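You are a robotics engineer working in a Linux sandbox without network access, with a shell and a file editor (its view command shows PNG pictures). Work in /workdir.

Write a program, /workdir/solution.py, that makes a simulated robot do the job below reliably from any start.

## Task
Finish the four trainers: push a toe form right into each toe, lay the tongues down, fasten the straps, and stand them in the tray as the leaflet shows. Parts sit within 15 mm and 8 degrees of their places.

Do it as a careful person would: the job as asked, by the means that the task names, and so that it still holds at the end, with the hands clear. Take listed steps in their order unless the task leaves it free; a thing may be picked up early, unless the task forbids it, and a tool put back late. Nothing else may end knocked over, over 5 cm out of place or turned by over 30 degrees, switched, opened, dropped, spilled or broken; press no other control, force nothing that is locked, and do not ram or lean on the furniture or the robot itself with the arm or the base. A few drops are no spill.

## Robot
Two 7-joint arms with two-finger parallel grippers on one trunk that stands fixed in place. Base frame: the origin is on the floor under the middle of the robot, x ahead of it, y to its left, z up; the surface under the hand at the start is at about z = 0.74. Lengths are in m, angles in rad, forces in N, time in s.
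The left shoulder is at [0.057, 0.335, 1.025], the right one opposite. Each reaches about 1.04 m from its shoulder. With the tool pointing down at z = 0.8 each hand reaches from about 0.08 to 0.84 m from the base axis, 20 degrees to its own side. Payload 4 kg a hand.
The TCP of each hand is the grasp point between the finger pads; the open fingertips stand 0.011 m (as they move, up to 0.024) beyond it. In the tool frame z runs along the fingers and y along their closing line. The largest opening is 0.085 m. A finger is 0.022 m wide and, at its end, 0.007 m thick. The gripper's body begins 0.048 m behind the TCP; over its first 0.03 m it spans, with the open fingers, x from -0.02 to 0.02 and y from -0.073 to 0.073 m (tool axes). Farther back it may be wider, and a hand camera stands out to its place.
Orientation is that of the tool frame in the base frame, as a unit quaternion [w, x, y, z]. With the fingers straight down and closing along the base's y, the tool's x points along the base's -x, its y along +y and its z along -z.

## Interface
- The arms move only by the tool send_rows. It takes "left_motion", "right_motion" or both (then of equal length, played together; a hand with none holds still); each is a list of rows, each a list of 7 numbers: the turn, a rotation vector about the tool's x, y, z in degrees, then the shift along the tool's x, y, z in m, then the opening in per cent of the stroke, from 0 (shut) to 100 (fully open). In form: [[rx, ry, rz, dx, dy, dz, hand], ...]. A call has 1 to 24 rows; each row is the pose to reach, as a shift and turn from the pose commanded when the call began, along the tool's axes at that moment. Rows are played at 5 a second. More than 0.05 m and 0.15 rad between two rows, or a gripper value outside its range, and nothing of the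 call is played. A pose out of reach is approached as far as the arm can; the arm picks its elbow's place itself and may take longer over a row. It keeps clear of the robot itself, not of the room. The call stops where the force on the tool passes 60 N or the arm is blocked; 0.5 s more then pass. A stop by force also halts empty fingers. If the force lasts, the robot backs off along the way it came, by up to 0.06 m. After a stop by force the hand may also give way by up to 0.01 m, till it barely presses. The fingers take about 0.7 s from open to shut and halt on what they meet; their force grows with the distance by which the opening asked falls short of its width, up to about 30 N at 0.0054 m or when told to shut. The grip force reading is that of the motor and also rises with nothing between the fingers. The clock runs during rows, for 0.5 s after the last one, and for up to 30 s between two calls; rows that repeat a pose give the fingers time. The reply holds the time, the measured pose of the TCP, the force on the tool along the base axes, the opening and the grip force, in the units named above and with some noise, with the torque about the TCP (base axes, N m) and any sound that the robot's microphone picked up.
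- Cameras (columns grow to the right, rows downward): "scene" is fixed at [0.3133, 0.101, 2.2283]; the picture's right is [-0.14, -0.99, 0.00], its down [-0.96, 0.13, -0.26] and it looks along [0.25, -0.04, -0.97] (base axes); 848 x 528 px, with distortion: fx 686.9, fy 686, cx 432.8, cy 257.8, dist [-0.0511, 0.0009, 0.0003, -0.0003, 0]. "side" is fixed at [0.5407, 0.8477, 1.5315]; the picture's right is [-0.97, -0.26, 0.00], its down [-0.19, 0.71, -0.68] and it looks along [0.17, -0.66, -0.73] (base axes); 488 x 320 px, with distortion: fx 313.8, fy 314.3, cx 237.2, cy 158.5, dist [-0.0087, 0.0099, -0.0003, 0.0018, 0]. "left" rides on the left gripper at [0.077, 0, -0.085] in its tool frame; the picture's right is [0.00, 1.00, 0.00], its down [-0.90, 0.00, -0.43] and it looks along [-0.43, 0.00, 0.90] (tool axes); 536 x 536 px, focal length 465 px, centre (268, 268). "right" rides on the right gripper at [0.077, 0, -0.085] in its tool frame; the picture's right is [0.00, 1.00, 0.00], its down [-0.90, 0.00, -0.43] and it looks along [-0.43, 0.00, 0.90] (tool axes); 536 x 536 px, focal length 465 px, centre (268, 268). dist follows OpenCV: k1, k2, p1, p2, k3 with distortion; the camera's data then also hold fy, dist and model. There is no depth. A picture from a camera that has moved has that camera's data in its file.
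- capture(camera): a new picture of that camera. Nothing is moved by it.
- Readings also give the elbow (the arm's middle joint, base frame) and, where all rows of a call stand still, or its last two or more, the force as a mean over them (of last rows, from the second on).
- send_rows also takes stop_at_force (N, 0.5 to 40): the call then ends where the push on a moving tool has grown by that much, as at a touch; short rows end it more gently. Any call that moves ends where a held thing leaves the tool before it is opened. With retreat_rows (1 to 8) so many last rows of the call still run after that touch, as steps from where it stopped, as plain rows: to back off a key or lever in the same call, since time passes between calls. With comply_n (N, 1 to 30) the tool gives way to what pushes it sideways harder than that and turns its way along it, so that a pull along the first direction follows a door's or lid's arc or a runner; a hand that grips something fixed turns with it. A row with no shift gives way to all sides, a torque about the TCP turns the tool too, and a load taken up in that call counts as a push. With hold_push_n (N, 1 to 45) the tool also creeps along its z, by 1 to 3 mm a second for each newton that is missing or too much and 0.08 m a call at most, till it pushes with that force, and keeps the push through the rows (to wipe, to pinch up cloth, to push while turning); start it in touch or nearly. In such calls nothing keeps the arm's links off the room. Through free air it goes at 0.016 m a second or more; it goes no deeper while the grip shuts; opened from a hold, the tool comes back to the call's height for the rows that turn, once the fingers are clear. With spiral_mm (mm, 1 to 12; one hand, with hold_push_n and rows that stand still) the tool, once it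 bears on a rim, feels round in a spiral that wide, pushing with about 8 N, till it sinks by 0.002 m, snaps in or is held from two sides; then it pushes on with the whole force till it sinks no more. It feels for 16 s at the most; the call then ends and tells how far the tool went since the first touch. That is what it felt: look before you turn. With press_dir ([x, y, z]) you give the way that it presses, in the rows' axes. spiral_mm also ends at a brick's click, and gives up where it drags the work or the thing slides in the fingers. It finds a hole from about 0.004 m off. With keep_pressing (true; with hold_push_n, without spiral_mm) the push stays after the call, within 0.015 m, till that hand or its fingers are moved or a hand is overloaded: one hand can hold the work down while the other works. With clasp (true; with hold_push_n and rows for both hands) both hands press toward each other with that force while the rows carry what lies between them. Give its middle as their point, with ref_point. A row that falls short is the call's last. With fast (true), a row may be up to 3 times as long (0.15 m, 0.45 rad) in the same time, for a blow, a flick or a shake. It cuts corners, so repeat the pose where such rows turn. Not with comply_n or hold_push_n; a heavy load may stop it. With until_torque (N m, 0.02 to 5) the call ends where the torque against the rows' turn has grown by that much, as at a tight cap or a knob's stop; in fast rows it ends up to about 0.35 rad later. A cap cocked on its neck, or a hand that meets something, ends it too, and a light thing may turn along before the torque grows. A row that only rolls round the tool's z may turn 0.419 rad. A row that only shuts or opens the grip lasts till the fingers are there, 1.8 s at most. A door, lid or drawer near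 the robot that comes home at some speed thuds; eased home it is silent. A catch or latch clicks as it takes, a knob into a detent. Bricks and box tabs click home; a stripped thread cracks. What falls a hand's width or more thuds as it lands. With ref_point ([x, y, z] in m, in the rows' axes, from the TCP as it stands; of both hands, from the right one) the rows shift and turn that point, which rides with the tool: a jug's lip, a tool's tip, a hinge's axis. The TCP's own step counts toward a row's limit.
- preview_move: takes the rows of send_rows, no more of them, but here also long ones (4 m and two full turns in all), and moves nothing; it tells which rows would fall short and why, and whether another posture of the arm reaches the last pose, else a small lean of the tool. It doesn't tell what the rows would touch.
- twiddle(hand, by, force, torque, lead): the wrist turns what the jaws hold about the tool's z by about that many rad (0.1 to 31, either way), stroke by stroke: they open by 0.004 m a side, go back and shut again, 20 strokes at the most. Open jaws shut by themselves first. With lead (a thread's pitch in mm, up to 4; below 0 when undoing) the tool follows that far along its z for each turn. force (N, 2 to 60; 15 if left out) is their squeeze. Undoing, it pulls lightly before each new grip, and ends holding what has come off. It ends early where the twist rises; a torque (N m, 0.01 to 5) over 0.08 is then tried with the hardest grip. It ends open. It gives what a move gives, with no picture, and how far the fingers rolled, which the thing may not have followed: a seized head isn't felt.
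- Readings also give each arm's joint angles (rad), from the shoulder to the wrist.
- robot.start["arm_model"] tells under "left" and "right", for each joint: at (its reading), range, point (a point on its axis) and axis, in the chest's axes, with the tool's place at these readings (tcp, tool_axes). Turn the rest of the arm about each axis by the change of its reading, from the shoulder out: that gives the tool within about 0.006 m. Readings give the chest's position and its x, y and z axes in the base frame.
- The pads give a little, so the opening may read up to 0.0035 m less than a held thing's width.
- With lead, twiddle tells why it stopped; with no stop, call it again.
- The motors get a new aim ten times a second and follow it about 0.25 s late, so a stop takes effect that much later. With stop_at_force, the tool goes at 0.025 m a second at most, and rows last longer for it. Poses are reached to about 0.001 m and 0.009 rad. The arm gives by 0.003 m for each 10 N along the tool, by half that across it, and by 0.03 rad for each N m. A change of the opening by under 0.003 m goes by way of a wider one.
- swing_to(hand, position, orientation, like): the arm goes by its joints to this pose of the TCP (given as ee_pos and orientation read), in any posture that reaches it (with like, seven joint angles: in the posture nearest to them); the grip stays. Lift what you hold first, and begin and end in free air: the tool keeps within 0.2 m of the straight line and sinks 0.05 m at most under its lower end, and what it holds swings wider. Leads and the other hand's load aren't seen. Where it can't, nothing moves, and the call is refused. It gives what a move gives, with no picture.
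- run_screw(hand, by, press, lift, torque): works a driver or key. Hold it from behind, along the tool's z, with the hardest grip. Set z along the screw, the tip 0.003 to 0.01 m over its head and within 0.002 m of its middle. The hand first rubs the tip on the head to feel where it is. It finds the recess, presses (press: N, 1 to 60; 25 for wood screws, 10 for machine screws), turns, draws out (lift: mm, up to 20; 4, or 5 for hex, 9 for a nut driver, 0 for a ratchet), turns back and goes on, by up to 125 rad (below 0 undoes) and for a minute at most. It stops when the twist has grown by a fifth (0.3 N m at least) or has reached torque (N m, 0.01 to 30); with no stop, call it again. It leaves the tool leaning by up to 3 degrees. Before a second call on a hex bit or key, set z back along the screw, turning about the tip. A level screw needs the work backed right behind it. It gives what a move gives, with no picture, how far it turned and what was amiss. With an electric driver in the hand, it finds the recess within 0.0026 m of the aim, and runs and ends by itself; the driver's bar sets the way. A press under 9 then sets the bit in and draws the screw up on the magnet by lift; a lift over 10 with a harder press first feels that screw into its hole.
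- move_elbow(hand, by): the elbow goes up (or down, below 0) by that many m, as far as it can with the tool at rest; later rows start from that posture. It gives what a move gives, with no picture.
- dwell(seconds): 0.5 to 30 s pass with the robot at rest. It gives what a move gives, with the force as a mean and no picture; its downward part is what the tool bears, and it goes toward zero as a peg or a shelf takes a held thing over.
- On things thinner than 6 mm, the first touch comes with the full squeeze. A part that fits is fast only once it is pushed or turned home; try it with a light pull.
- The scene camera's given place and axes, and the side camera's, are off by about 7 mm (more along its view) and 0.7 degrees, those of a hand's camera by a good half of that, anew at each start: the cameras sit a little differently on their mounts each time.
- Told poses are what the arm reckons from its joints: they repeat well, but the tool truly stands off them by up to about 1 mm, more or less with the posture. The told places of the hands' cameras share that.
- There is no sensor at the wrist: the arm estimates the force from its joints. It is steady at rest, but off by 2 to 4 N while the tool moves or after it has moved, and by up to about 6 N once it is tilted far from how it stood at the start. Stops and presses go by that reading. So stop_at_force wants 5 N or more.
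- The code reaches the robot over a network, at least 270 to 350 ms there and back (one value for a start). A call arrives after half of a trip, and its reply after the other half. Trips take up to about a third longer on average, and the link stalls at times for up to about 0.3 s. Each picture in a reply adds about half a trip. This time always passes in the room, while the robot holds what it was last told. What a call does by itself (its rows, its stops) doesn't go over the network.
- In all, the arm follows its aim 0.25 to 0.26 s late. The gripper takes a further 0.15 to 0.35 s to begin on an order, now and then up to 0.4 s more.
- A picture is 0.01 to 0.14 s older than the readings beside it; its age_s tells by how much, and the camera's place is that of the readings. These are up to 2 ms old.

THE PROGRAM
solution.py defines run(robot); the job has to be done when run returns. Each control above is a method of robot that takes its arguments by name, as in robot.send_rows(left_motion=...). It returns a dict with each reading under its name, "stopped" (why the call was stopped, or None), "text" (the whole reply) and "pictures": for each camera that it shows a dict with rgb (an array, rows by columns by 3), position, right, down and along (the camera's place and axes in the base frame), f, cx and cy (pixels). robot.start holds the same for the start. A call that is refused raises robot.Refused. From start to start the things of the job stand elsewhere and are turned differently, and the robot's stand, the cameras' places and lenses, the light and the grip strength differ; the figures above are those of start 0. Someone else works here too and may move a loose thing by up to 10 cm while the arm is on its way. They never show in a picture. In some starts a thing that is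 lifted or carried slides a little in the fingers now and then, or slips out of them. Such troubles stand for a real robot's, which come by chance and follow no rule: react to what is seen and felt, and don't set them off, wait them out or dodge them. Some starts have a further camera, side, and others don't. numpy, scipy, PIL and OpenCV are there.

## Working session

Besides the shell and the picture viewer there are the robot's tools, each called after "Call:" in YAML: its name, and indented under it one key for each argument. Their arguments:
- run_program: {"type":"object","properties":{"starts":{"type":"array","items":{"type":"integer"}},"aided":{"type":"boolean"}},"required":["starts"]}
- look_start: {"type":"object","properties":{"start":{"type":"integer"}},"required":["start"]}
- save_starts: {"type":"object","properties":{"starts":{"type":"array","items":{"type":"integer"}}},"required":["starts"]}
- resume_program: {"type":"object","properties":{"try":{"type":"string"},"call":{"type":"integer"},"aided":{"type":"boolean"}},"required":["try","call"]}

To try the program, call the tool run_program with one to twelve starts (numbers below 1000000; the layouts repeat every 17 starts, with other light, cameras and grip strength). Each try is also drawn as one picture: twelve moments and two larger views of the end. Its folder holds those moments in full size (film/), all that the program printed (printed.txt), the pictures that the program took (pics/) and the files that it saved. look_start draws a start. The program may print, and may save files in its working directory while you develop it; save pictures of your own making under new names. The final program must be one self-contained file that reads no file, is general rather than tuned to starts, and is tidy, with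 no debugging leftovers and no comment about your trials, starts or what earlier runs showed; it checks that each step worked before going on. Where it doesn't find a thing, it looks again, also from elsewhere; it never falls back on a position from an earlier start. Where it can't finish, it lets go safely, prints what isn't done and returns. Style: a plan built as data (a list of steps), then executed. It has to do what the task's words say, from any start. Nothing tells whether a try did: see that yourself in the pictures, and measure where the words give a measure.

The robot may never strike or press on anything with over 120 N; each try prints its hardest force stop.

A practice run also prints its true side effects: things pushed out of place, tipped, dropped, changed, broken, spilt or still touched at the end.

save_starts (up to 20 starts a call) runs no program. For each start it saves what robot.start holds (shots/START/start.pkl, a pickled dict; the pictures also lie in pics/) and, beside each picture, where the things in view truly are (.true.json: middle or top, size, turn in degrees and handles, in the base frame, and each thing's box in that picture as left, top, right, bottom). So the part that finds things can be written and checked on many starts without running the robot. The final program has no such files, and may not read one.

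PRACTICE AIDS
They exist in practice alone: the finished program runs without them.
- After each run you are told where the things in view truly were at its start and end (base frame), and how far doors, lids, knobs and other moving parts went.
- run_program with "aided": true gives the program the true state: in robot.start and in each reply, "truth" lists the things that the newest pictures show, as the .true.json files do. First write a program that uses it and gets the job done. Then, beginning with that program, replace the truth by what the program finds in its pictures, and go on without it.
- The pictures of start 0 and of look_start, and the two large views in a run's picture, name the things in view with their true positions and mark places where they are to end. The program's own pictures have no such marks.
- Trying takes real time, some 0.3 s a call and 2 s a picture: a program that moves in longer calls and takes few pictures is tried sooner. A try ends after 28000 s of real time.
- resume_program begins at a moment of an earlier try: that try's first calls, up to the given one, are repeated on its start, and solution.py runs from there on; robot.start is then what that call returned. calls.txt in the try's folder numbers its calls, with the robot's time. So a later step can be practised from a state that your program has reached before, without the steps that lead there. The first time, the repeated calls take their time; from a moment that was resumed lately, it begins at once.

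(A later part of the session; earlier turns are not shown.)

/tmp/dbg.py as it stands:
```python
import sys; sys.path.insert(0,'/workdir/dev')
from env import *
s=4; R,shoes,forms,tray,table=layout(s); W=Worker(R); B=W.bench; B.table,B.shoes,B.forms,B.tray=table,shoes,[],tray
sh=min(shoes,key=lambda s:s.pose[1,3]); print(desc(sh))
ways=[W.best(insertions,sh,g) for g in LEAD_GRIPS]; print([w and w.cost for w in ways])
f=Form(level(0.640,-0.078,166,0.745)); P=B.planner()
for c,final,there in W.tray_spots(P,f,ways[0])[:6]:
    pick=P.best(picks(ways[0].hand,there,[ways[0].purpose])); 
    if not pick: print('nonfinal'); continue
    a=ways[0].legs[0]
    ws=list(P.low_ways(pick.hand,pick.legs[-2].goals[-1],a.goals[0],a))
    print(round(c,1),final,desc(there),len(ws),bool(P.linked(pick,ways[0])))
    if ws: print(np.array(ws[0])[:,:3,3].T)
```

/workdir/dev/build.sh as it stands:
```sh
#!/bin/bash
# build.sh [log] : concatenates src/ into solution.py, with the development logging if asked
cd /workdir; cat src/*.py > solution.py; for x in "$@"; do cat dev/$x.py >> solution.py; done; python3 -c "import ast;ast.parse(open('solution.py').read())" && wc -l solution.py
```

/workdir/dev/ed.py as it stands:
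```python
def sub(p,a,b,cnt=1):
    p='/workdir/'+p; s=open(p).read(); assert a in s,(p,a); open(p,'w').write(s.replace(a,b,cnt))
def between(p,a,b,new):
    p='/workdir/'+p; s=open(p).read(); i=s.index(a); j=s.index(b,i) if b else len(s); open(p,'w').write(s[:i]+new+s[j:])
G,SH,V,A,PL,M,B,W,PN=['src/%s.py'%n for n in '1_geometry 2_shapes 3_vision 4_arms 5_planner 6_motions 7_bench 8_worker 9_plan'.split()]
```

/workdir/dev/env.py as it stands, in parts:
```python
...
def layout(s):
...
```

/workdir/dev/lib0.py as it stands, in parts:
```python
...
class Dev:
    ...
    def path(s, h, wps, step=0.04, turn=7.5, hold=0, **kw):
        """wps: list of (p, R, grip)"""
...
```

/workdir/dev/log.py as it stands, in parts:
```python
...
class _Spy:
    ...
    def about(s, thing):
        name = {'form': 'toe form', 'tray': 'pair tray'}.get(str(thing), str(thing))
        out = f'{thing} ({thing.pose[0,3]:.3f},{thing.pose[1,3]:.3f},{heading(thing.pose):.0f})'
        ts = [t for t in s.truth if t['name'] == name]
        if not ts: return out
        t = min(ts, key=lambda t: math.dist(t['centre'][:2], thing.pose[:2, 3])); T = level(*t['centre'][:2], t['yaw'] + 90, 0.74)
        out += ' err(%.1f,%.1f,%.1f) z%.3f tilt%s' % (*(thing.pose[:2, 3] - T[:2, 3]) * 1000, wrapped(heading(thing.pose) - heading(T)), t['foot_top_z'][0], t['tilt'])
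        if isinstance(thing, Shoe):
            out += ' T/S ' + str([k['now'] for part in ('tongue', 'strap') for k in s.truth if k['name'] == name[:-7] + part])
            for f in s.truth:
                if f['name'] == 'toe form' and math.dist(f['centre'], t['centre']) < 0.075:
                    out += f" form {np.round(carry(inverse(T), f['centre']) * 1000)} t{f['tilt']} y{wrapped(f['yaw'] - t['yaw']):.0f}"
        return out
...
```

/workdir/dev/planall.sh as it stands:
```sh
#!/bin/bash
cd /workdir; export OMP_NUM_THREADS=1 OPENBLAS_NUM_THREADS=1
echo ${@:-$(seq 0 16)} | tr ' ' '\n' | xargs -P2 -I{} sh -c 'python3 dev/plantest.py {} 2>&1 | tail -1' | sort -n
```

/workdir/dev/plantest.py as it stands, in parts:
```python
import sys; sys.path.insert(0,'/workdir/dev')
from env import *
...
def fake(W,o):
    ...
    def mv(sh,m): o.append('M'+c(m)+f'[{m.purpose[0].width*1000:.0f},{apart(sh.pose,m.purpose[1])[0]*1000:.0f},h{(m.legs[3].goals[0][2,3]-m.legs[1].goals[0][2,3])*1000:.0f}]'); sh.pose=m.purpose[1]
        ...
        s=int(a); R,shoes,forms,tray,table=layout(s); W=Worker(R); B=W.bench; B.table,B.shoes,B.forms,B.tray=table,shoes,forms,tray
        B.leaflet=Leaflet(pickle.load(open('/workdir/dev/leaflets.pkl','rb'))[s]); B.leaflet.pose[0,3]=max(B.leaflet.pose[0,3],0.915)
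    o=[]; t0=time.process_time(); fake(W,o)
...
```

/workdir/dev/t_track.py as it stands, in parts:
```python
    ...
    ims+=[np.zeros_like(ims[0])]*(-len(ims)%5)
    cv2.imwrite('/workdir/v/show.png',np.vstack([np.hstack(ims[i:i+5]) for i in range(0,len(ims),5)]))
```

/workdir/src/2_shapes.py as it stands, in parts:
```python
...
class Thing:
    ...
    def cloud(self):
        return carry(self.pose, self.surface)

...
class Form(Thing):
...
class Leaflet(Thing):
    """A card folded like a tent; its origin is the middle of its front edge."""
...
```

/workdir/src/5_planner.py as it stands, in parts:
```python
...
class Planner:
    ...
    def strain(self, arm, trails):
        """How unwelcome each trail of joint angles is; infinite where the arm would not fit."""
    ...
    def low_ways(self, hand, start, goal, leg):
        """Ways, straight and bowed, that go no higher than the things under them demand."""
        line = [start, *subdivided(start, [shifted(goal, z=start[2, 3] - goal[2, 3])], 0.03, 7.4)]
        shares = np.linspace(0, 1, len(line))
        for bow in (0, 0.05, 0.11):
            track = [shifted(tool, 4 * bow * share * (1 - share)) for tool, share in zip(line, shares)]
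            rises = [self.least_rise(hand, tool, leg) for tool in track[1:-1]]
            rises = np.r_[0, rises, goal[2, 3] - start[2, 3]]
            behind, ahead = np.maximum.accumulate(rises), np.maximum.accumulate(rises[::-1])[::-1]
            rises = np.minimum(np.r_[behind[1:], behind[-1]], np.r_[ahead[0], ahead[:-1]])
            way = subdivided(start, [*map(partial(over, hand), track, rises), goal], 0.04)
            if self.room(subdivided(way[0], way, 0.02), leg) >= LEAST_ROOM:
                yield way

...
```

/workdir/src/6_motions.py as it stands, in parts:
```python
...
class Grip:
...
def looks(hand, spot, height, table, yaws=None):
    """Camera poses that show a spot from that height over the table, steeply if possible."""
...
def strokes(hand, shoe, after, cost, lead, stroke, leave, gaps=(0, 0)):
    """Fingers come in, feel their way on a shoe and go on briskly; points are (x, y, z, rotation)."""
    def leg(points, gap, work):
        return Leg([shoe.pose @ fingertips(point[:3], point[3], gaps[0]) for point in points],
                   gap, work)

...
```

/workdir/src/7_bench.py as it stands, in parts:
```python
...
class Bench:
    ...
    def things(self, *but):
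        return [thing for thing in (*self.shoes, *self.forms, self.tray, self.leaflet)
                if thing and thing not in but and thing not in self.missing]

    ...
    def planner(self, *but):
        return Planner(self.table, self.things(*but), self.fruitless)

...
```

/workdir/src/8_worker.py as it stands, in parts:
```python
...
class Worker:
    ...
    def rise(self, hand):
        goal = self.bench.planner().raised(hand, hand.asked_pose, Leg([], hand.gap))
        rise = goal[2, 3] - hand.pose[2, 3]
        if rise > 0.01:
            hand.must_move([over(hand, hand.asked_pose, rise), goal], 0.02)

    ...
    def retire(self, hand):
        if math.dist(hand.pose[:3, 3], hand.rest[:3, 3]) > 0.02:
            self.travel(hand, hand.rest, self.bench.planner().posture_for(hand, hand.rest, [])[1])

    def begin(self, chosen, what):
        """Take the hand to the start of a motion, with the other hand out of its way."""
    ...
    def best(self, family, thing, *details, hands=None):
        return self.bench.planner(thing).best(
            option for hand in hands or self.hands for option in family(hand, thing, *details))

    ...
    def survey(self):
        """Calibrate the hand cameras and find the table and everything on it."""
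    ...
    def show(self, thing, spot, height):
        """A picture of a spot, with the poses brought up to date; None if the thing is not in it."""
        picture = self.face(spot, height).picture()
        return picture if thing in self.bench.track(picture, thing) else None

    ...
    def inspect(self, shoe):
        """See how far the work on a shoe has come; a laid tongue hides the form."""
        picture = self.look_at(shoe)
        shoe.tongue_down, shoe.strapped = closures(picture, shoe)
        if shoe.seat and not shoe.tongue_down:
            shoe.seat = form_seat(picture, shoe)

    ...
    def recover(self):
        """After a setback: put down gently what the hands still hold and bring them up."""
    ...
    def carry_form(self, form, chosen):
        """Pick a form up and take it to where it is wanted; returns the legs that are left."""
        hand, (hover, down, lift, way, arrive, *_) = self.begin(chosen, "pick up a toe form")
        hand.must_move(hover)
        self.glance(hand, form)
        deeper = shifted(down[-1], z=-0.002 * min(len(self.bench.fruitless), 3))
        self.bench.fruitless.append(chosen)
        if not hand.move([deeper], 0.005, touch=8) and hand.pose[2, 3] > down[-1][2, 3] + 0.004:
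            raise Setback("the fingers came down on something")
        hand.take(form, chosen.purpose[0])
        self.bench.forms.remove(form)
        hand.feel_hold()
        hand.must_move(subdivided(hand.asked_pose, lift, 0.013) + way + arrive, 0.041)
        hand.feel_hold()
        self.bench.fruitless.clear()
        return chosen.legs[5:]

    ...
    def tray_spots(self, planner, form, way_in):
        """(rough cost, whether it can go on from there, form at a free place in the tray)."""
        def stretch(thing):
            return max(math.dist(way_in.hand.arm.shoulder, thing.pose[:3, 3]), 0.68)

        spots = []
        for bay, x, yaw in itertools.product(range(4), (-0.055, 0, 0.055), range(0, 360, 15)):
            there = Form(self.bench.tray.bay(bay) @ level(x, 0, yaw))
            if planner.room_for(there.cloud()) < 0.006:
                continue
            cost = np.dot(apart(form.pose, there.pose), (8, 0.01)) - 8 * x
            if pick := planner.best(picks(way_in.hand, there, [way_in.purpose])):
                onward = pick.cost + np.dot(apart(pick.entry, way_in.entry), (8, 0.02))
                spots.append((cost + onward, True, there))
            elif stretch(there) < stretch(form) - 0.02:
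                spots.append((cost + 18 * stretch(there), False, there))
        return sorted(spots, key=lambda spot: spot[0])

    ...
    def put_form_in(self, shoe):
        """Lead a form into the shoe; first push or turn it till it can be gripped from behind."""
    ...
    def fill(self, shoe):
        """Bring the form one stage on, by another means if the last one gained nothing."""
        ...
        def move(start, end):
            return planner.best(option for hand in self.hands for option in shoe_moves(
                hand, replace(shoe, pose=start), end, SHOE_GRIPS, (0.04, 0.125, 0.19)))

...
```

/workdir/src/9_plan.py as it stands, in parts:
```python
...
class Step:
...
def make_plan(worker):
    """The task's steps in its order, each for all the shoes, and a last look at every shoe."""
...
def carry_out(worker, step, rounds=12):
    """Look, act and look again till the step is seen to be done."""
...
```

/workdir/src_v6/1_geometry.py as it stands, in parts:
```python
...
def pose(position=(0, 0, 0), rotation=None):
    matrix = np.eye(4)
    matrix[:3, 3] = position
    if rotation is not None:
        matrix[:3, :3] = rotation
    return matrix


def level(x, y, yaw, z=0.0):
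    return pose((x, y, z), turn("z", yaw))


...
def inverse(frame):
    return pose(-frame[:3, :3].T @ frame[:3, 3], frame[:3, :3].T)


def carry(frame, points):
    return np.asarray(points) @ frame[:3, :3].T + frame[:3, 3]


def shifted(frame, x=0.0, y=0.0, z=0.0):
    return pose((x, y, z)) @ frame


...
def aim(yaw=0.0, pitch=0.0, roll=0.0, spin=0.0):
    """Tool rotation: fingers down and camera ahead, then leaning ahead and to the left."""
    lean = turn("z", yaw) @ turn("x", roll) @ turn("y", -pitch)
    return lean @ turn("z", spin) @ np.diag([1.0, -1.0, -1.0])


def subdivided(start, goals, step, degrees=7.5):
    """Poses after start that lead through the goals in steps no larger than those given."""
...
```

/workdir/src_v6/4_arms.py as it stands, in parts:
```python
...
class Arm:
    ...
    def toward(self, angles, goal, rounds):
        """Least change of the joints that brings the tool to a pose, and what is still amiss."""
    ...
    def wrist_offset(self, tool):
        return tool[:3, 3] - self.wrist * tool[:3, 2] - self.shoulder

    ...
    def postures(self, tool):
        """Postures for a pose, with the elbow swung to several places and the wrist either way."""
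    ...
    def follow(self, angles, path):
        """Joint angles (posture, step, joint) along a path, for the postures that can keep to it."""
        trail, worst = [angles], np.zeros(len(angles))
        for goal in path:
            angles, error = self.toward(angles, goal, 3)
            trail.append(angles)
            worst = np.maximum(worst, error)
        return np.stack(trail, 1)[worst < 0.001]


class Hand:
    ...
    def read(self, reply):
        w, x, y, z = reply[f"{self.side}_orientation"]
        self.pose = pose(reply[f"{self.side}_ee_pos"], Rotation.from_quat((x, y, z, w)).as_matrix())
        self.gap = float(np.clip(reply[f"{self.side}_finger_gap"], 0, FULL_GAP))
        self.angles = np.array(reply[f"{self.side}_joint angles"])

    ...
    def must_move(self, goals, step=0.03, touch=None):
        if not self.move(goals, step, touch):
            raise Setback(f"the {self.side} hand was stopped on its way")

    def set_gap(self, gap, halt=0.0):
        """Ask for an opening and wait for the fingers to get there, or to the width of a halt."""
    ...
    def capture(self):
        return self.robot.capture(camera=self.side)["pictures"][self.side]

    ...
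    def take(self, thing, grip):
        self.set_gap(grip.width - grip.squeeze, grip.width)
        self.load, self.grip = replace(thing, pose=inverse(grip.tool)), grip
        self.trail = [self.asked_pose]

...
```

```bash
cd /workdir && cat > /tmp/dbg2.py <<'E'
import sys; sys.path.insert(0,'/workdir/dev')
from plantest import *
import matplotlib; matplotlib.use('Agg')
E
python3 -c "import matplotlib" 2>&1; cat > dev/planview.py <<'E'
import sys; sys.path.insert(0,'/workdir/dev')
from plantest import *
ims=[]
def draw(B,m,title):
    im=np.full((330,680,3),255,np.uint8); px=lambda p:(int((0.8-p[1])*500),int((1.1-p[0])*500))
    for t in B.things():
        for p in t.cloud()[::2]: cv2.circle(im,px(p),1,(int(220-1100*(p[2]-0.74)),)*3,-1)
    cv2.line(im,px((B.table.front,0.8)),px((B.table.front,-0.5)),(0,0,0))
    for g in m.legs[3].goals:
        F=g@m.legs[3].load.pose; h=min(1,(F[2,3]-0.74)/0.2); c=(int(255*(1-h)),0,int(255*h))
        cv2.line(im,px(carry(F,(-0.057,0,0))),px(carry(F,(0.057,0,0))),c,1); cv2.circle(im,px(carry(F,(0.057,0,0))),2,c,-1)
        cv2.circle(im,px(carry(g,(0,0,-0.31))),3,(0,160,0),1)
    cv2.putText(im,title,(5,15),0,0.5,(0,0,0),1); ims.append(im)
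for a in sys.argv[1:]:
    s=int(a); R,shoes,forms,tray,table=layout(s); W=Worker(R); B=W.bench; B.table,B.shoes,B.forms,B.tray=table,shoes,forms,tray
    B.leaflet=Leaflet(pickle.load(open('/workdir/dev/leaflets.pkl','rb'))[s]); B.leaflet.pose[0,3]=max(B.leaflet.pose[0,3],0.915)
    o=[]; fake(W,o); mv=W.move_form
    def spy(f,m):
        h=max(g[2,3] for g in m.legs[3].goals)-m.legs[1].goals[0][2,3]
        if h>0.11: draw(B,m,f'{s} h{h:.3f}')
        mv(f,m)
    W.move_form=spy
    for st in make_plan(W)[:4]: W.fill(st.shoe)
ims=ims[:8]; ims+=[np.zeros_like(ims[0])]*(-len(ims)%2)
cv2.imwrite('/workdir/v/show.png',np.vstack([np.hstack(ims[i:i+2]) for i in range(0,len(ims),2)]))
E
python3 dev/planview.py 7 9 15 13
```

```text
Traceback (most recent call last):
  File "<string>", line 1, in <module>
    import matplotlib
ModuleNotFoundError: No module named 'matplotlib'
```

View /workdir/v/show.png

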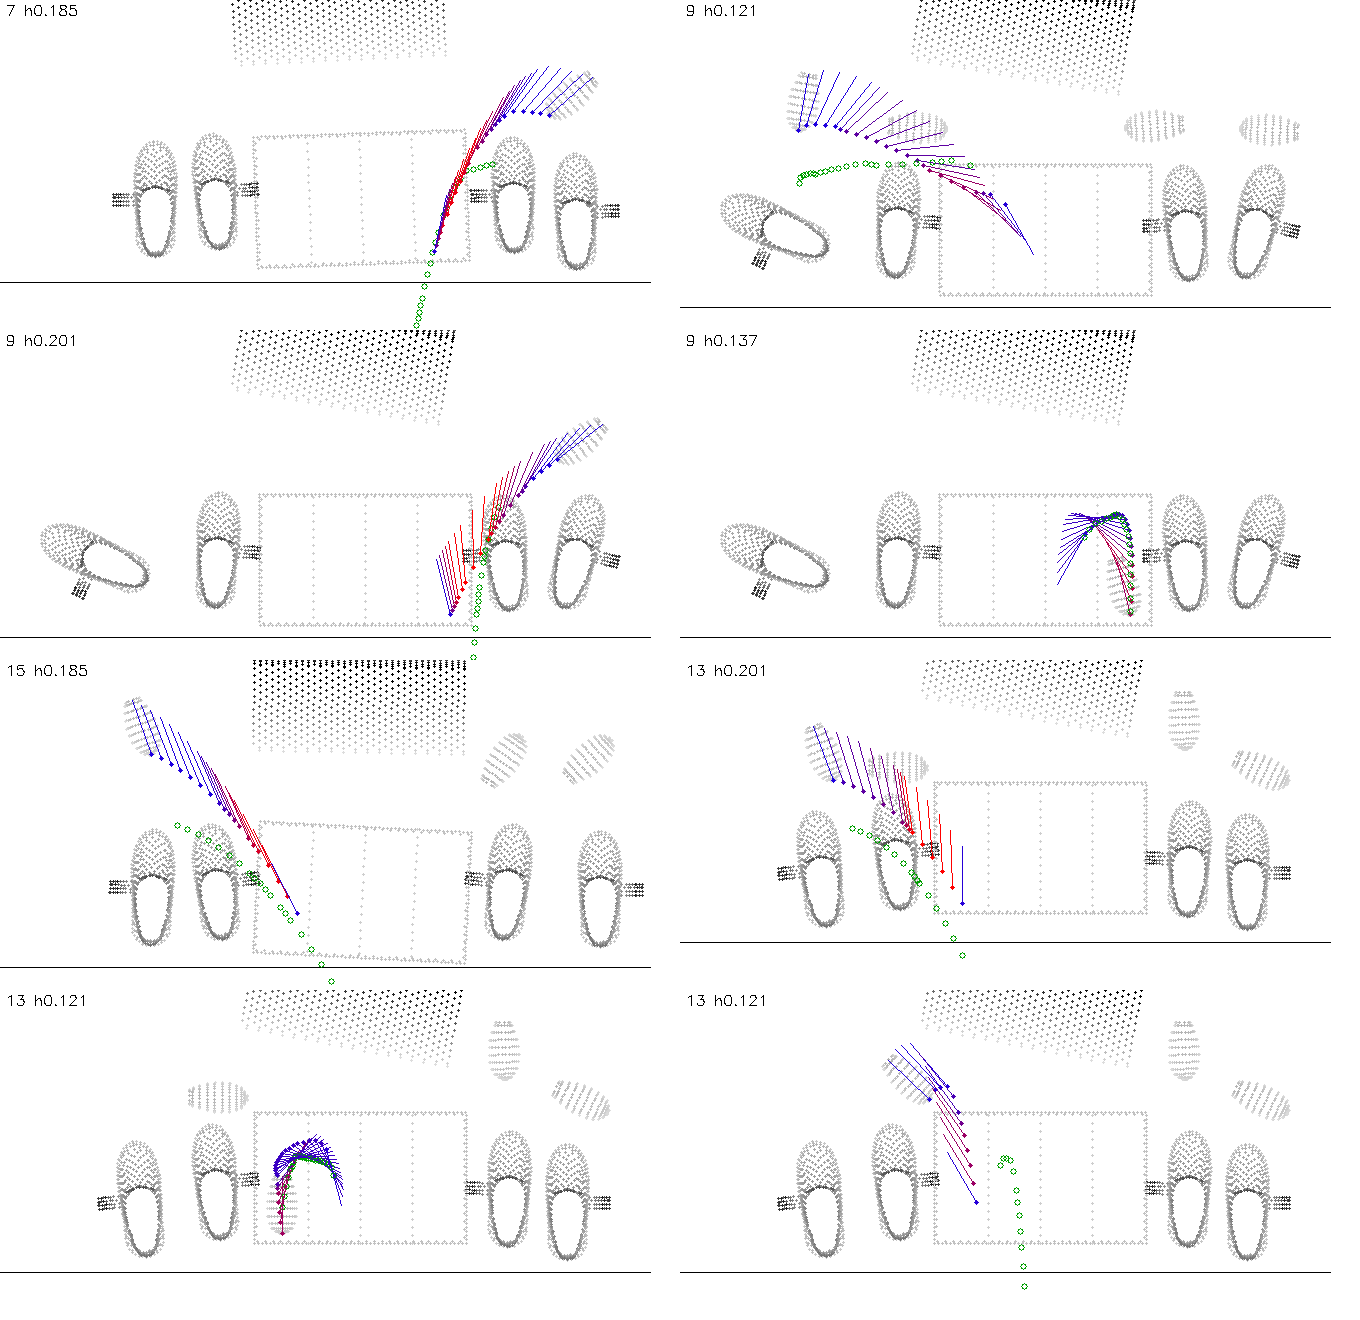

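```bash
cd /workdir && cat > /tmp/e4.py <<'E'
import sys; sys.path.insert(0,'/workdir/dev')
from ed import *
sub(PL,'''        for bow in (0, 0.05, 0.11):
            track = [shifted(tool, 4 * bow * share * (1 - share)) for tool, share in zip(line, shares)]
''','''        along_x, along_y = (goal - start)[:2, 3]
        outward = np.array([along_y, -along_x]) * math.copysign(1, along_y)
        for bow in (0, 0.14, 0.28):
            track = [shifted(tool, *outward * 4 * bow * share * (1 - share))
                     for tool, share in zip(line, shares)]
''')
sub(W,'''(8, 0.01)) - 8 * x
''','''(8, 0.01)) - 8 * x + 3 * abs(bay - 1.5)
''')
sub(A,'''            angles, error = self.toward(angles, goal, 3)
''','''            angles, error = self.toward(angles, goal, 4)
''')
E
python3 /tmp/e4.py; cat >> /tmp/dbg.py <<'E'
hand=pick.hand; then=ways[0]; way=ws[0]
legs = [*pick.legs[:-1], replace(a, goals=way), *then.legs]
path = subdivided(pick.entry, [goal for leg in legs for goal in leg.goals], 0.04)
an=hand.arm.postures(pick.entry); tr=[an]
for g in path:
    an,err=hand.arm.toward(an,g,4); tr.append(an); print(g[:3,3],round(np.linalg.norm(hand.arm.wrist_offset(g)),4),(err*1000).round(1)[:6],an[0])
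print(P.strain(hand.arm,np.stack(tr,1)))
E
python3 /tmp/dbg.py | tail -42 | cut -c1-150
```

```text
[0.689 0.025 0.904] 0.4915 [0. 0. 0. 0. 0. 0.] [ 0.242  0.772 -0.407  1.691 -0.814 -0.247  1.015]
[0.689 0.025 0.869] 0.4871 [0. 0. 0. 0. 0. 0.] [ 0.189  0.864 -0.497  1.705 -0.716 -0.348  0.983]
[0.689 0.025 0.833] 0.4853 [0. 0. 0. 0. 0. 0.] [ 0.159  0.954 -0.55   1.71  -0.629 -0.431  0.954]
[0.689 0.025 0.808] 0.4855 [0. 0. 0. 0. 0. 0.] [ 0.146  1.017 -0.573  1.709 -0.572 -0.481  0.936]
[0.689 0.025 0.783] 0.4871 [0. 0. 0. 0. 0. 0.] [ 0.137  1.079 -0.589  1.702 -0.52  -0.525  0.921]
[0.689 0.025 0.808] 0.4855 [0. 0. 0. 0. 0. 0.] [ 0.146  1.017 -0.574  1.709 -0.573 -0.481  0.937]
[0.689 0.025 0.824] 0.4852 [0. 0. 0. 0. 0. 0.] [ 0.153  0.977 -0.561  1.71  -0.609 -0.45   0.949]
[ 0.69  -0.005  0.829] 0.49 [0. 0. 0. 0. 0. 0.] [ 0.179  0.898 -0.444  1.695 -0.773 -0.291  1.008]
[ 0.691 -0.014  0.857] 0.4947 [0. 0. 0. 0. 0. 0.] [ 0.256  0.802 -0.293  1.682 -0.921 -0.144  1.062]
[ 0.691 -0.024  0.885] 0.502 [0.  0.  1.3 1.6 3.9 3.7] [ 0.421  0.717 -0.006  1.662 -1.058  0.061  1.076]
[ 0.691 -0.034  0.913] 0.5117 [0. 0. 0. 0. 0. 0.] [ 0.583  0.673  0.275  1.632 -1.022  0.256  0.944]
[ 0.692 -0.049  0.931] 0.5229 [0. 0. 0. 0. 0. 0.] [ 0.657  0.658  0.435  1.593 -0.94   0.401  0.814]
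[ 0.692 -0.064  0.949] 0.5357 [0. 0. 0. 0. 0. 0.] [ 0.691  0.647  0.536  1.544 -0.862  0.526  0.709]
[ 0.693 -0.078  0.967] 0.5498 [0. 0. 0. 0. 0. 0.] [ 0.704  0.639  0.607  1.487 -0.797  0.644  0.625]
[ 0.693 -0.093  0.985] 0.5651 [0. 0. 0. 0. 0. 0.] [ 0.702  0.634  0.659  1.423 -0.744  0.759  0.557]
[ 0.694 -0.122  0.985] 0.5833 [0. 0. 0. 0. 0. 0.] [ 0.66   0.662  0.696  1.344 -0.702  0.9    0.498]
[ 0.695 -0.152  0.991] 0.6052 [0. 0. 0. 0. 0. 0.] [ 0.606  0.692  0.724  1.241 -0.665  1.055  0.442]
[ 0.696 -0.181  0.991] 0.6256 [0. 0. 0. 0. 0. 0.] [ 0.543  0.734  0.739  1.138 -0.642  1.194  0.401]
[ 0.697 -0.211  0.991] 0.6468 [0. 0. 0. 0. 0. 0.] [ 0.472  0.784  0.748  1.022 -0.626  1.335  0.362]
[ 0.698 -0.24   0.979] 0.6638 [0. 0. 0. 0. 0. 0.] [ 0.4    0.847  0.75   0.918 -0.618  1.448  0.333]
[ 0.699 -0.27   0.979] 0.6861 [0. 0. 0. 0. 0. 0.] [ 0.315  0.913  0.75   0.762 -0.613  1.598  0.289]
[ 0.699 -0.284  0.964] 0.6917 [0. 0. 0. 0. 0. 0.] [ 0.281  0.956  0.749  0.718 -0.613  1.634  0.278]
[ 0.7   -0.299  0.949] 0.6979 [0. 0. 0. 0. 0. 0.] [ 0.244  1.002  0.747  0.666 -0.614  1.673  0.264]
[ 0.7   -0.314  0.935] 0.7053 [0. 0. 0. 0. 0. 0.] [ 0.204  1.05   0.745  0.598 -0.616  1.721  0.244]
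[ 0.701 -0.329  0.921] 0.7131 [0. 0. 0. 0. 0. 0.] [ 0.161  1.103  0.743  0.516 -0.62   1.775  0.219]
[ 0.701 -0.329  0.921] 0.7131 [0. 0. 0. 0. 0. 0.] [ 0.161  1.103  0.743  0.516 -0.62   1.775  0.219]
[ 0.701 -0.329  0.921] 0.7131 [0. 0. 0. 0. 0. 0.] [ 0.161  1.103  0.743  0.516 -0.62   1.775  0.219]
[ 0.703 -0.329  0.884] 0.7054 [0. 0. 0. 0. 0. 0.] [ 0.182  1.128  0.741  0.597 -0.622  1.686  0.244]
[ 0.721 -0.328  0.851] 0.716 [0. 0. 0. 0. 0. 0.] [ 0.146  1.216  0.728  0.481 -0.646  1.692  0.204]
[ 0.718 -0.328  0.852] 0.6827 [0. 0. 0. 0. 0. 0.] [ 0.233  1.101  0.74   0.788 -0.643  1.457  0.305]
[ 0.713 -0.328  0.855] 0.6459 [0. 0. 0. 0. 0. 0.] [ 0.298  1.004  0.746  1.027 -0.66   1.251  0.388]
[ 0.691 -0.329  0.867] 0.6279 [0. 0. 0. 0. 0. 0.] [ 0.329  0.945  0.755  1.127 -0.647  1.222  0.417]
[ 0.67  -0.33   0.879] 0.6102 [0. 0. 0. 0. 0. 0.] [ 0.358  0.888  0.767  1.217 -0.632  1.197  0.44 ]
[ 0.676 -0.329  0.865] 0.6129 [0. 0. 0. 0. 0. 0.] [ 0.349  0.917  0.758  1.204 -0.645  1.182  0.44 ]
[ 0.677 -0.329  0.851] 0.5889 [0. 0. 0. 0. 0. 0.] [ 0.37   0.891  0.744  1.319 -0.683  1.038  0.494]
[ 0.678 -0.329  0.847] 0.5678 [0. 0. 0. 0. 0. 0.] [ 0.383  0.859  0.728  1.414 -0.723  0.915  0.548]
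[ 0.672 -0.33   0.867] 0.5773 [0. 0. 0. 0. 0. 0.] [ 0.388  0.842  0.752  1.372 -0.683  1.003  0.512]
[ 0.666 -0.33   0.887] 0.5875 [0. 0. 0. 0. 0. 0.] [ 0.389  0.827  0.772  1.326 -0.648  1.091  0.48 ]
[ 0.666 -0.33   0.918] 0.5969 [0. 0. 0. 0. 0. 0.] [ 0.393  0.796  0.791  1.283 -0.621  1.158  0.455]
[ 0.666 -0.33   0.948] 0.6075 [0. 0. 0. 0. 0. 0.] [ 0.393  0.768  0.807  1.232 -0.598  1.228  0.43 ]
[ 0.666 -0.33   0.978] 0.6195 [0. 0. 0. 0. 0. 0.] [ 0.388  0.744  0.82   1.172 -0.579  1.302  0.406]
[0.837 2.298 3.386 4.403 4.903 3.523 1.137 1.993   inf   inf 1.309 1.958   inf   inf]
```

```bash
cd /workdir && time dev/planall.sh | sed -E 's/g[0-9.]+ //g; s/\([-+0-9,]+\)//g'
```

```text
0 Il8.3[15r h185] | Dl12.4[21r h57] Il6.8[17r h198] | Nr0.4 Nr1.0 Dr21.7[17r h57] Dl8.0[20r h41] Ir6.0[18r h198] | Nr0.3 Dr8.1[9r h57] Ir7.8[23r h198] | 24s
1 Ml0.1[73,40,h8] Dl12.9[17r h73] Il6.6[21r h150] | Nl2.7 Dl8.1[9r h57] Il7.8[16r h198] | Ir6.3[17r h203] | Nr0.6 Nr0.8 Nr7.4 Ir6.0[19r h203] | 18s
2 Dl10.9[20r h73] Il7.6[24r h198] | Nl1.0 Dl18.6[12r h57] Dl9.1[20r h41] Il6.6[16r h196] | Ir5.5[18r h203] | Nr3.6 Ir7.3[18r h203] | 17s
3 Dl22.3[18r h57] Dl11.0[26r h41] Il7.4[21r h173] | Nl0.5 Il5.6[17r h187] | Dr15.5[21r h73] Ir7.6[16r h213] | Nr0.5 Ir6.7[18r h185] | 14s
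4 Dl14.6[22r h89] Il6.7[21r h138] | Nl2.1 Dl23.7[12r h57] Dl9.5[20r h41] Il7.7[16r h198] | Nr0.8 Dr8.6[15r h57] Ir6.7[16r h198] | Nr1.4 Dr25.1[19r h57] Dr11.1[20r h41] Ir8.1[21r h182] | 24s
5 Il6.2[18r h203] | Nl0.6 Nl0.4 Dl8.7[11r h57] Il7.3[16r h198] | Nr0.4 Ir9.4[17r h201] | Nr0.7 Dr18.0[20r h137] Ir7.3[21r h173] | 12s
6 Ml0.1[73,25,h8] Nl2.0 Dl22.7[18r h73] Dl10.9[20r h41] Il9.7[21r h182] | Nl0.6 Nl0.5 Dl9.3[9r h57] Il6.4[16r h198] | Ir9.2[15r h201] | Nr3.5 Ir6.1[15r h203] | 16s
7 Il7.1[18r h203] | Nl2.9 Dl20.8[16r h57] Dl10.6[22r h41] Il8.6[16r h213] | Ir7.4[15r h203] | Nr0.7 Dr22.0[18r h57] Dl9.9[20r h41] Ir8.0[17r h147] | 15s
8 Dl20.4[18r h57] Dl11.5[26r h41] Il6.0[22r h138] | Nl1.9 Il6.4[17r h187] | Ir6.0[18r h203] | Nr1.3 Nr6.8 Ir9.9[15r h185] | 11s
9 Dl17.7[23r h73] Il6.5[24r h150] | Nl0.3 Il7.2[17r h201] | Nr0.4 Dr20.1[11r h57] Dl7.7[20r h41] Ir6.3[15r h196] | Nr0.7 Dr21.3[18r h57] Dl10.3[20r h41] Ir7.1[20r h166] | 22s
10 Ml0.4[73,25,h8] Dl21.7[19r h73] Dl10.8[26r h41] Il6.0[20r h138] | Nl0.6 Il11.0[15r h201] | Dr22.4[18r h73] Dl9.8[24r h41] Ir7.7[17r h198] | Nr0.6 Ir9.0[17r h185] | 17s
11 Dl12.0[12r h57] Il7.8[19r h182] | Nl0.7 Il5.9[17r h187] | Nr0.4 Dr19.7[12r h57] Dl8.1[20r h41] Ir6.6[16r h196] | Nr0.6 Ir5.9[18r h187] | 14s
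12 Dl16.3[24r h73] Il7.2[21r h166] | Nl0.5 Il6.9[17r h203] | Nr0.6 Ir6.2[15r h185] | Mr3.5[8,60,h0] Nr0.4 Dr11.0[18r h73] Ir7.4[23r h196] | 18s
13 Dl21.1[19r h73] Dl11.3[22r h41] Il9.3[19r h197] | Nl2.7 Dl21.4[13r h57] Dl9.9[20r h41] Il9.5[18r h213] | Dr21.6[14r h57] Dl12.9[24r h41] Ir7.9[21r h198] | Nr3.4 Dr17.9[20r h153] Ir9.1[21r h182] | 24s
14 Dl16.7[16r h57] Il7.5[22r h182] | Nl1.8 Dl21.8[21r h89] Dl9.3[24r h41] Il6.1[17r h198] | Nr0.4 Ir5.9[16r h203] | Mr0.5[73,30,h8] Nr3.8 Dr21.4[16r h57] Dl8.6[20r h41] Ir7.5[22r h196] | 23s
15 Dl15.8[24r h73] Il7.9[17r h143] | Dl21.2[20r h57] Dr9.5[20r h41] Il8.9[17r h229] | Ir5.3[15r h203] | Mr0.1[73,30,h8] Ir5.0[17r h187] | 17s
16 Dl21.4[21r h137] Il7.8[22r h150] | Nl0.5 Dl19.7[11r h57] Dl9.7[20r h41] Il7.8[18r h198] | Nr2.0 Ir8.9[16r h202] | Nr7.5 Dr22.0[21r h57] Dl10.5[24r h41] Ir9.5[24r h198] | 19s
real	2m39.394s
user	5m10.016s
sys	0m1.163s
```

```bash
cd /workdir && cat > dev/x4.py <<'E'


# ================= experiment: steering and drops =================
import random as _rd
np.set_printoptions(precision=3, suppress=True, linewidth=200)
def _run(spy):
    W = Worker(spy); B = W.bench; W.survey(); rng = _rd.Random(int(1e6 * B.tray.pose[0, 3]))
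    def forms_true(): return [t for t in spy.truth if t['name'] == 'toe form']
    def tp(t): return level(*t['centre'][:2], t['yaw'] + 90, max(t['foot_top_z'][0], 0.74))
    look = W.look_at
    def quick_look(thing):
        if not isinstance(thing, Form): return look(thing)
        thing.pose = tp(min(forms_true(), key=lambda t: math.dist(t['centre'], thing.pose[:3, 3])))
    W.look_at = quick_look; W.glance = lambda hand, thing: None
    shoes = sorted(B.shoes, key=lambda s: -s.pose[1, 3]); shoe = shoes[1]
    carry_out(W, Step('fill', shoe, W.fill, lambda s: s.filled))
    def tail():
        t = [t for t in spy.truth if t['name'] == str(shoe)][0]; shoe.pose = tp(t)
        f = min(forms_true(), key=lambda f: math.dist(f['centre'], t['centre']))
        return 1000 * carry(inverse(shoe.pose), f['centre'])[1] - 55 * math.sin(math.radians(f['yaw'] - t['yaw']))
    def steer(y1, gap, z, xin, k):
        y0 = tail(); print('STEER', round(y0), '->', y1, 'gap', gap, 'z', z, 'x', xin, 'k', k)
        def at(x, y, z): return (x, y, z, aim(0, 8, k * y))
        fam = lambda hand, s: [strokes(hand, s, s, 0, [at(-32, 0, 125)], [at(-32, 0, z), at(-25, y0, z), at(xin, y0, z), at(xin, y1, z), at(-26, y1, z)], [at(-32, 0, z), at(-32, 0, 125)], (gap, gap))]
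        hand, (lead, stroke, away, _) = W.begin(W.best(fam, shoe), 'steer'); hand.must_move(lead)
        for g in stroke:
            hand.move([g], 0.005, touch=10); print('    ', spy.about(shoe).split('trainer')[1][20:], round(hand.gap * 1000))
        hand.move(away, 0.01); W.rise(hand)
    if shoe.filled:
        for side, gap, z, xin, k in ((1, 0.024, 55, -8, 0.8), (-1, 0.024, 52, -6, 0.8), (1, 0.020, 56, -6, 0)):
            with suppress(Setback):
                steer(21 * side, 0.022, 54, -7, 0.8); W.inspect(shoe)
                steer(-3 * side, gap, z, xin, k); print('RESULT tail', round(tail()))
    drops = [0]; odd = []
    things = B.things; B.things = lambda *but: things(*but) + odd
    def drop(form, target, chosen):
        hand, (hover, down, lift, way, arrive, near, *_) = W.begin(chosen, 'pick')
        hand.must_move(hover + down, 0.02); hand.take(form, chosen.purpose[0]); B.forms.remove(form)
        path = subdivided(hand.asked_pose, lift, 0.013) + way + arrive * 8 + subdivided(arrive[-1], near, 0.015)
        k = rng.randrange(5, len(path)); hand.move(path[:k - 3], 0.041); part = (path + [path[-1]] * 3)[k - 3:k + 3]
        rows = [np.r_[Rotation.from_matrix(c[:3, :3]).as_rotvec(degrees=True), c[:3, 3], 53 if i < 2 else 70].tolist() for i, c in enumerate(inverse(hand.asked_pose) @ np.array(part))]
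        before = [t['centre'] for t in forms_true() if t['centre'][2] < 0.79 or any(math.dist(t['centre'], o.pose[:3, 3]) < 0.04 for o in odd)]
        F = path[k] @ hand.load.pose; hand.load = None
        hand.read(spy.send_rows(**{hand.side + '_motion': rows})); hand.asked_pose, hand.asked_gap = hand.pose, 0.0595
        hand.move([hand.pose] * 6); hand.set_gap(0.085); W.rise(hand); W.retire(hand); drops[0] += 1
        new = [t for t in forms_true() if all(math.dist(t['centre'], b) > 0.012 for b in before)]
        print(f'DROP #{spy.n} row {k}/{2 + len(way)} at', F[:3, 3], 'dip %.0f' % math.degrees(math.acos(F[2, 2])), 'rel', (1000 * carry(inverse(target.pose), F[:3, 3])).round(), 'front', B.table.front.round(3), '=>', [(t['centre'], t['yaw'], t['tilt']) for t in new])
        for t in new[:1]:
            near_shoe = min(B.shoes, key=lambda s: math.dist(s.pose[:3, 3], t['centre']))
            print('     by', near_shoe, (1000 * carry(inverse(near_shoe.pose), t['centre'])).round(), 'tray', (1000 * carry(inverse(B.tray.pose), t['centre'])).round(), [k['now'] for k in spy.truth if k['name'].endswith(('strap', 'tongue'))])
            if t['centre'][2] < 0.7: continue
            if t['tilt'] < 3 and t['centre'][2] < 0.77: B.forms.append(Form(tp(t))); continue
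            odd.append(Form(level(*t['centre'][:2], t['yaw'] + 90, t['centre'][2] - 0.02)))
            spot = np.array(t['centre'])
            for yaw, slant in ((0, 8), (50, 35), (-50, 35)):
                for h in sorted(W.hands, key=lambda h: abs(h.arm.shoulder[1] - spot[1] + yaw / 250)):
                    m = B.planner().best([o for o in looks(h, spot, 0.34, B.table, [yaw]) if o.cost - abs(yaw) / 60 > slant / 10 - 0.35])
                    if m: W.begin(m, 'look')[0].capture(); break
    W.insert_form = drop
    while B.forms and drops[0] < 8:
        try: W.put_form_in(rng.choice([s for s in shoes if s is not shoe and any(abs(f.pose[1, 3] - s.pose[1, 3]) < 0.45 for f in B.forms) and W.best(insertions, s)]))
        except Setback as e: print('SETBACK', e); W.recover(); drops[0] += 1
E
dev/build.sh log x4
```

```text
2181 solution.py
```

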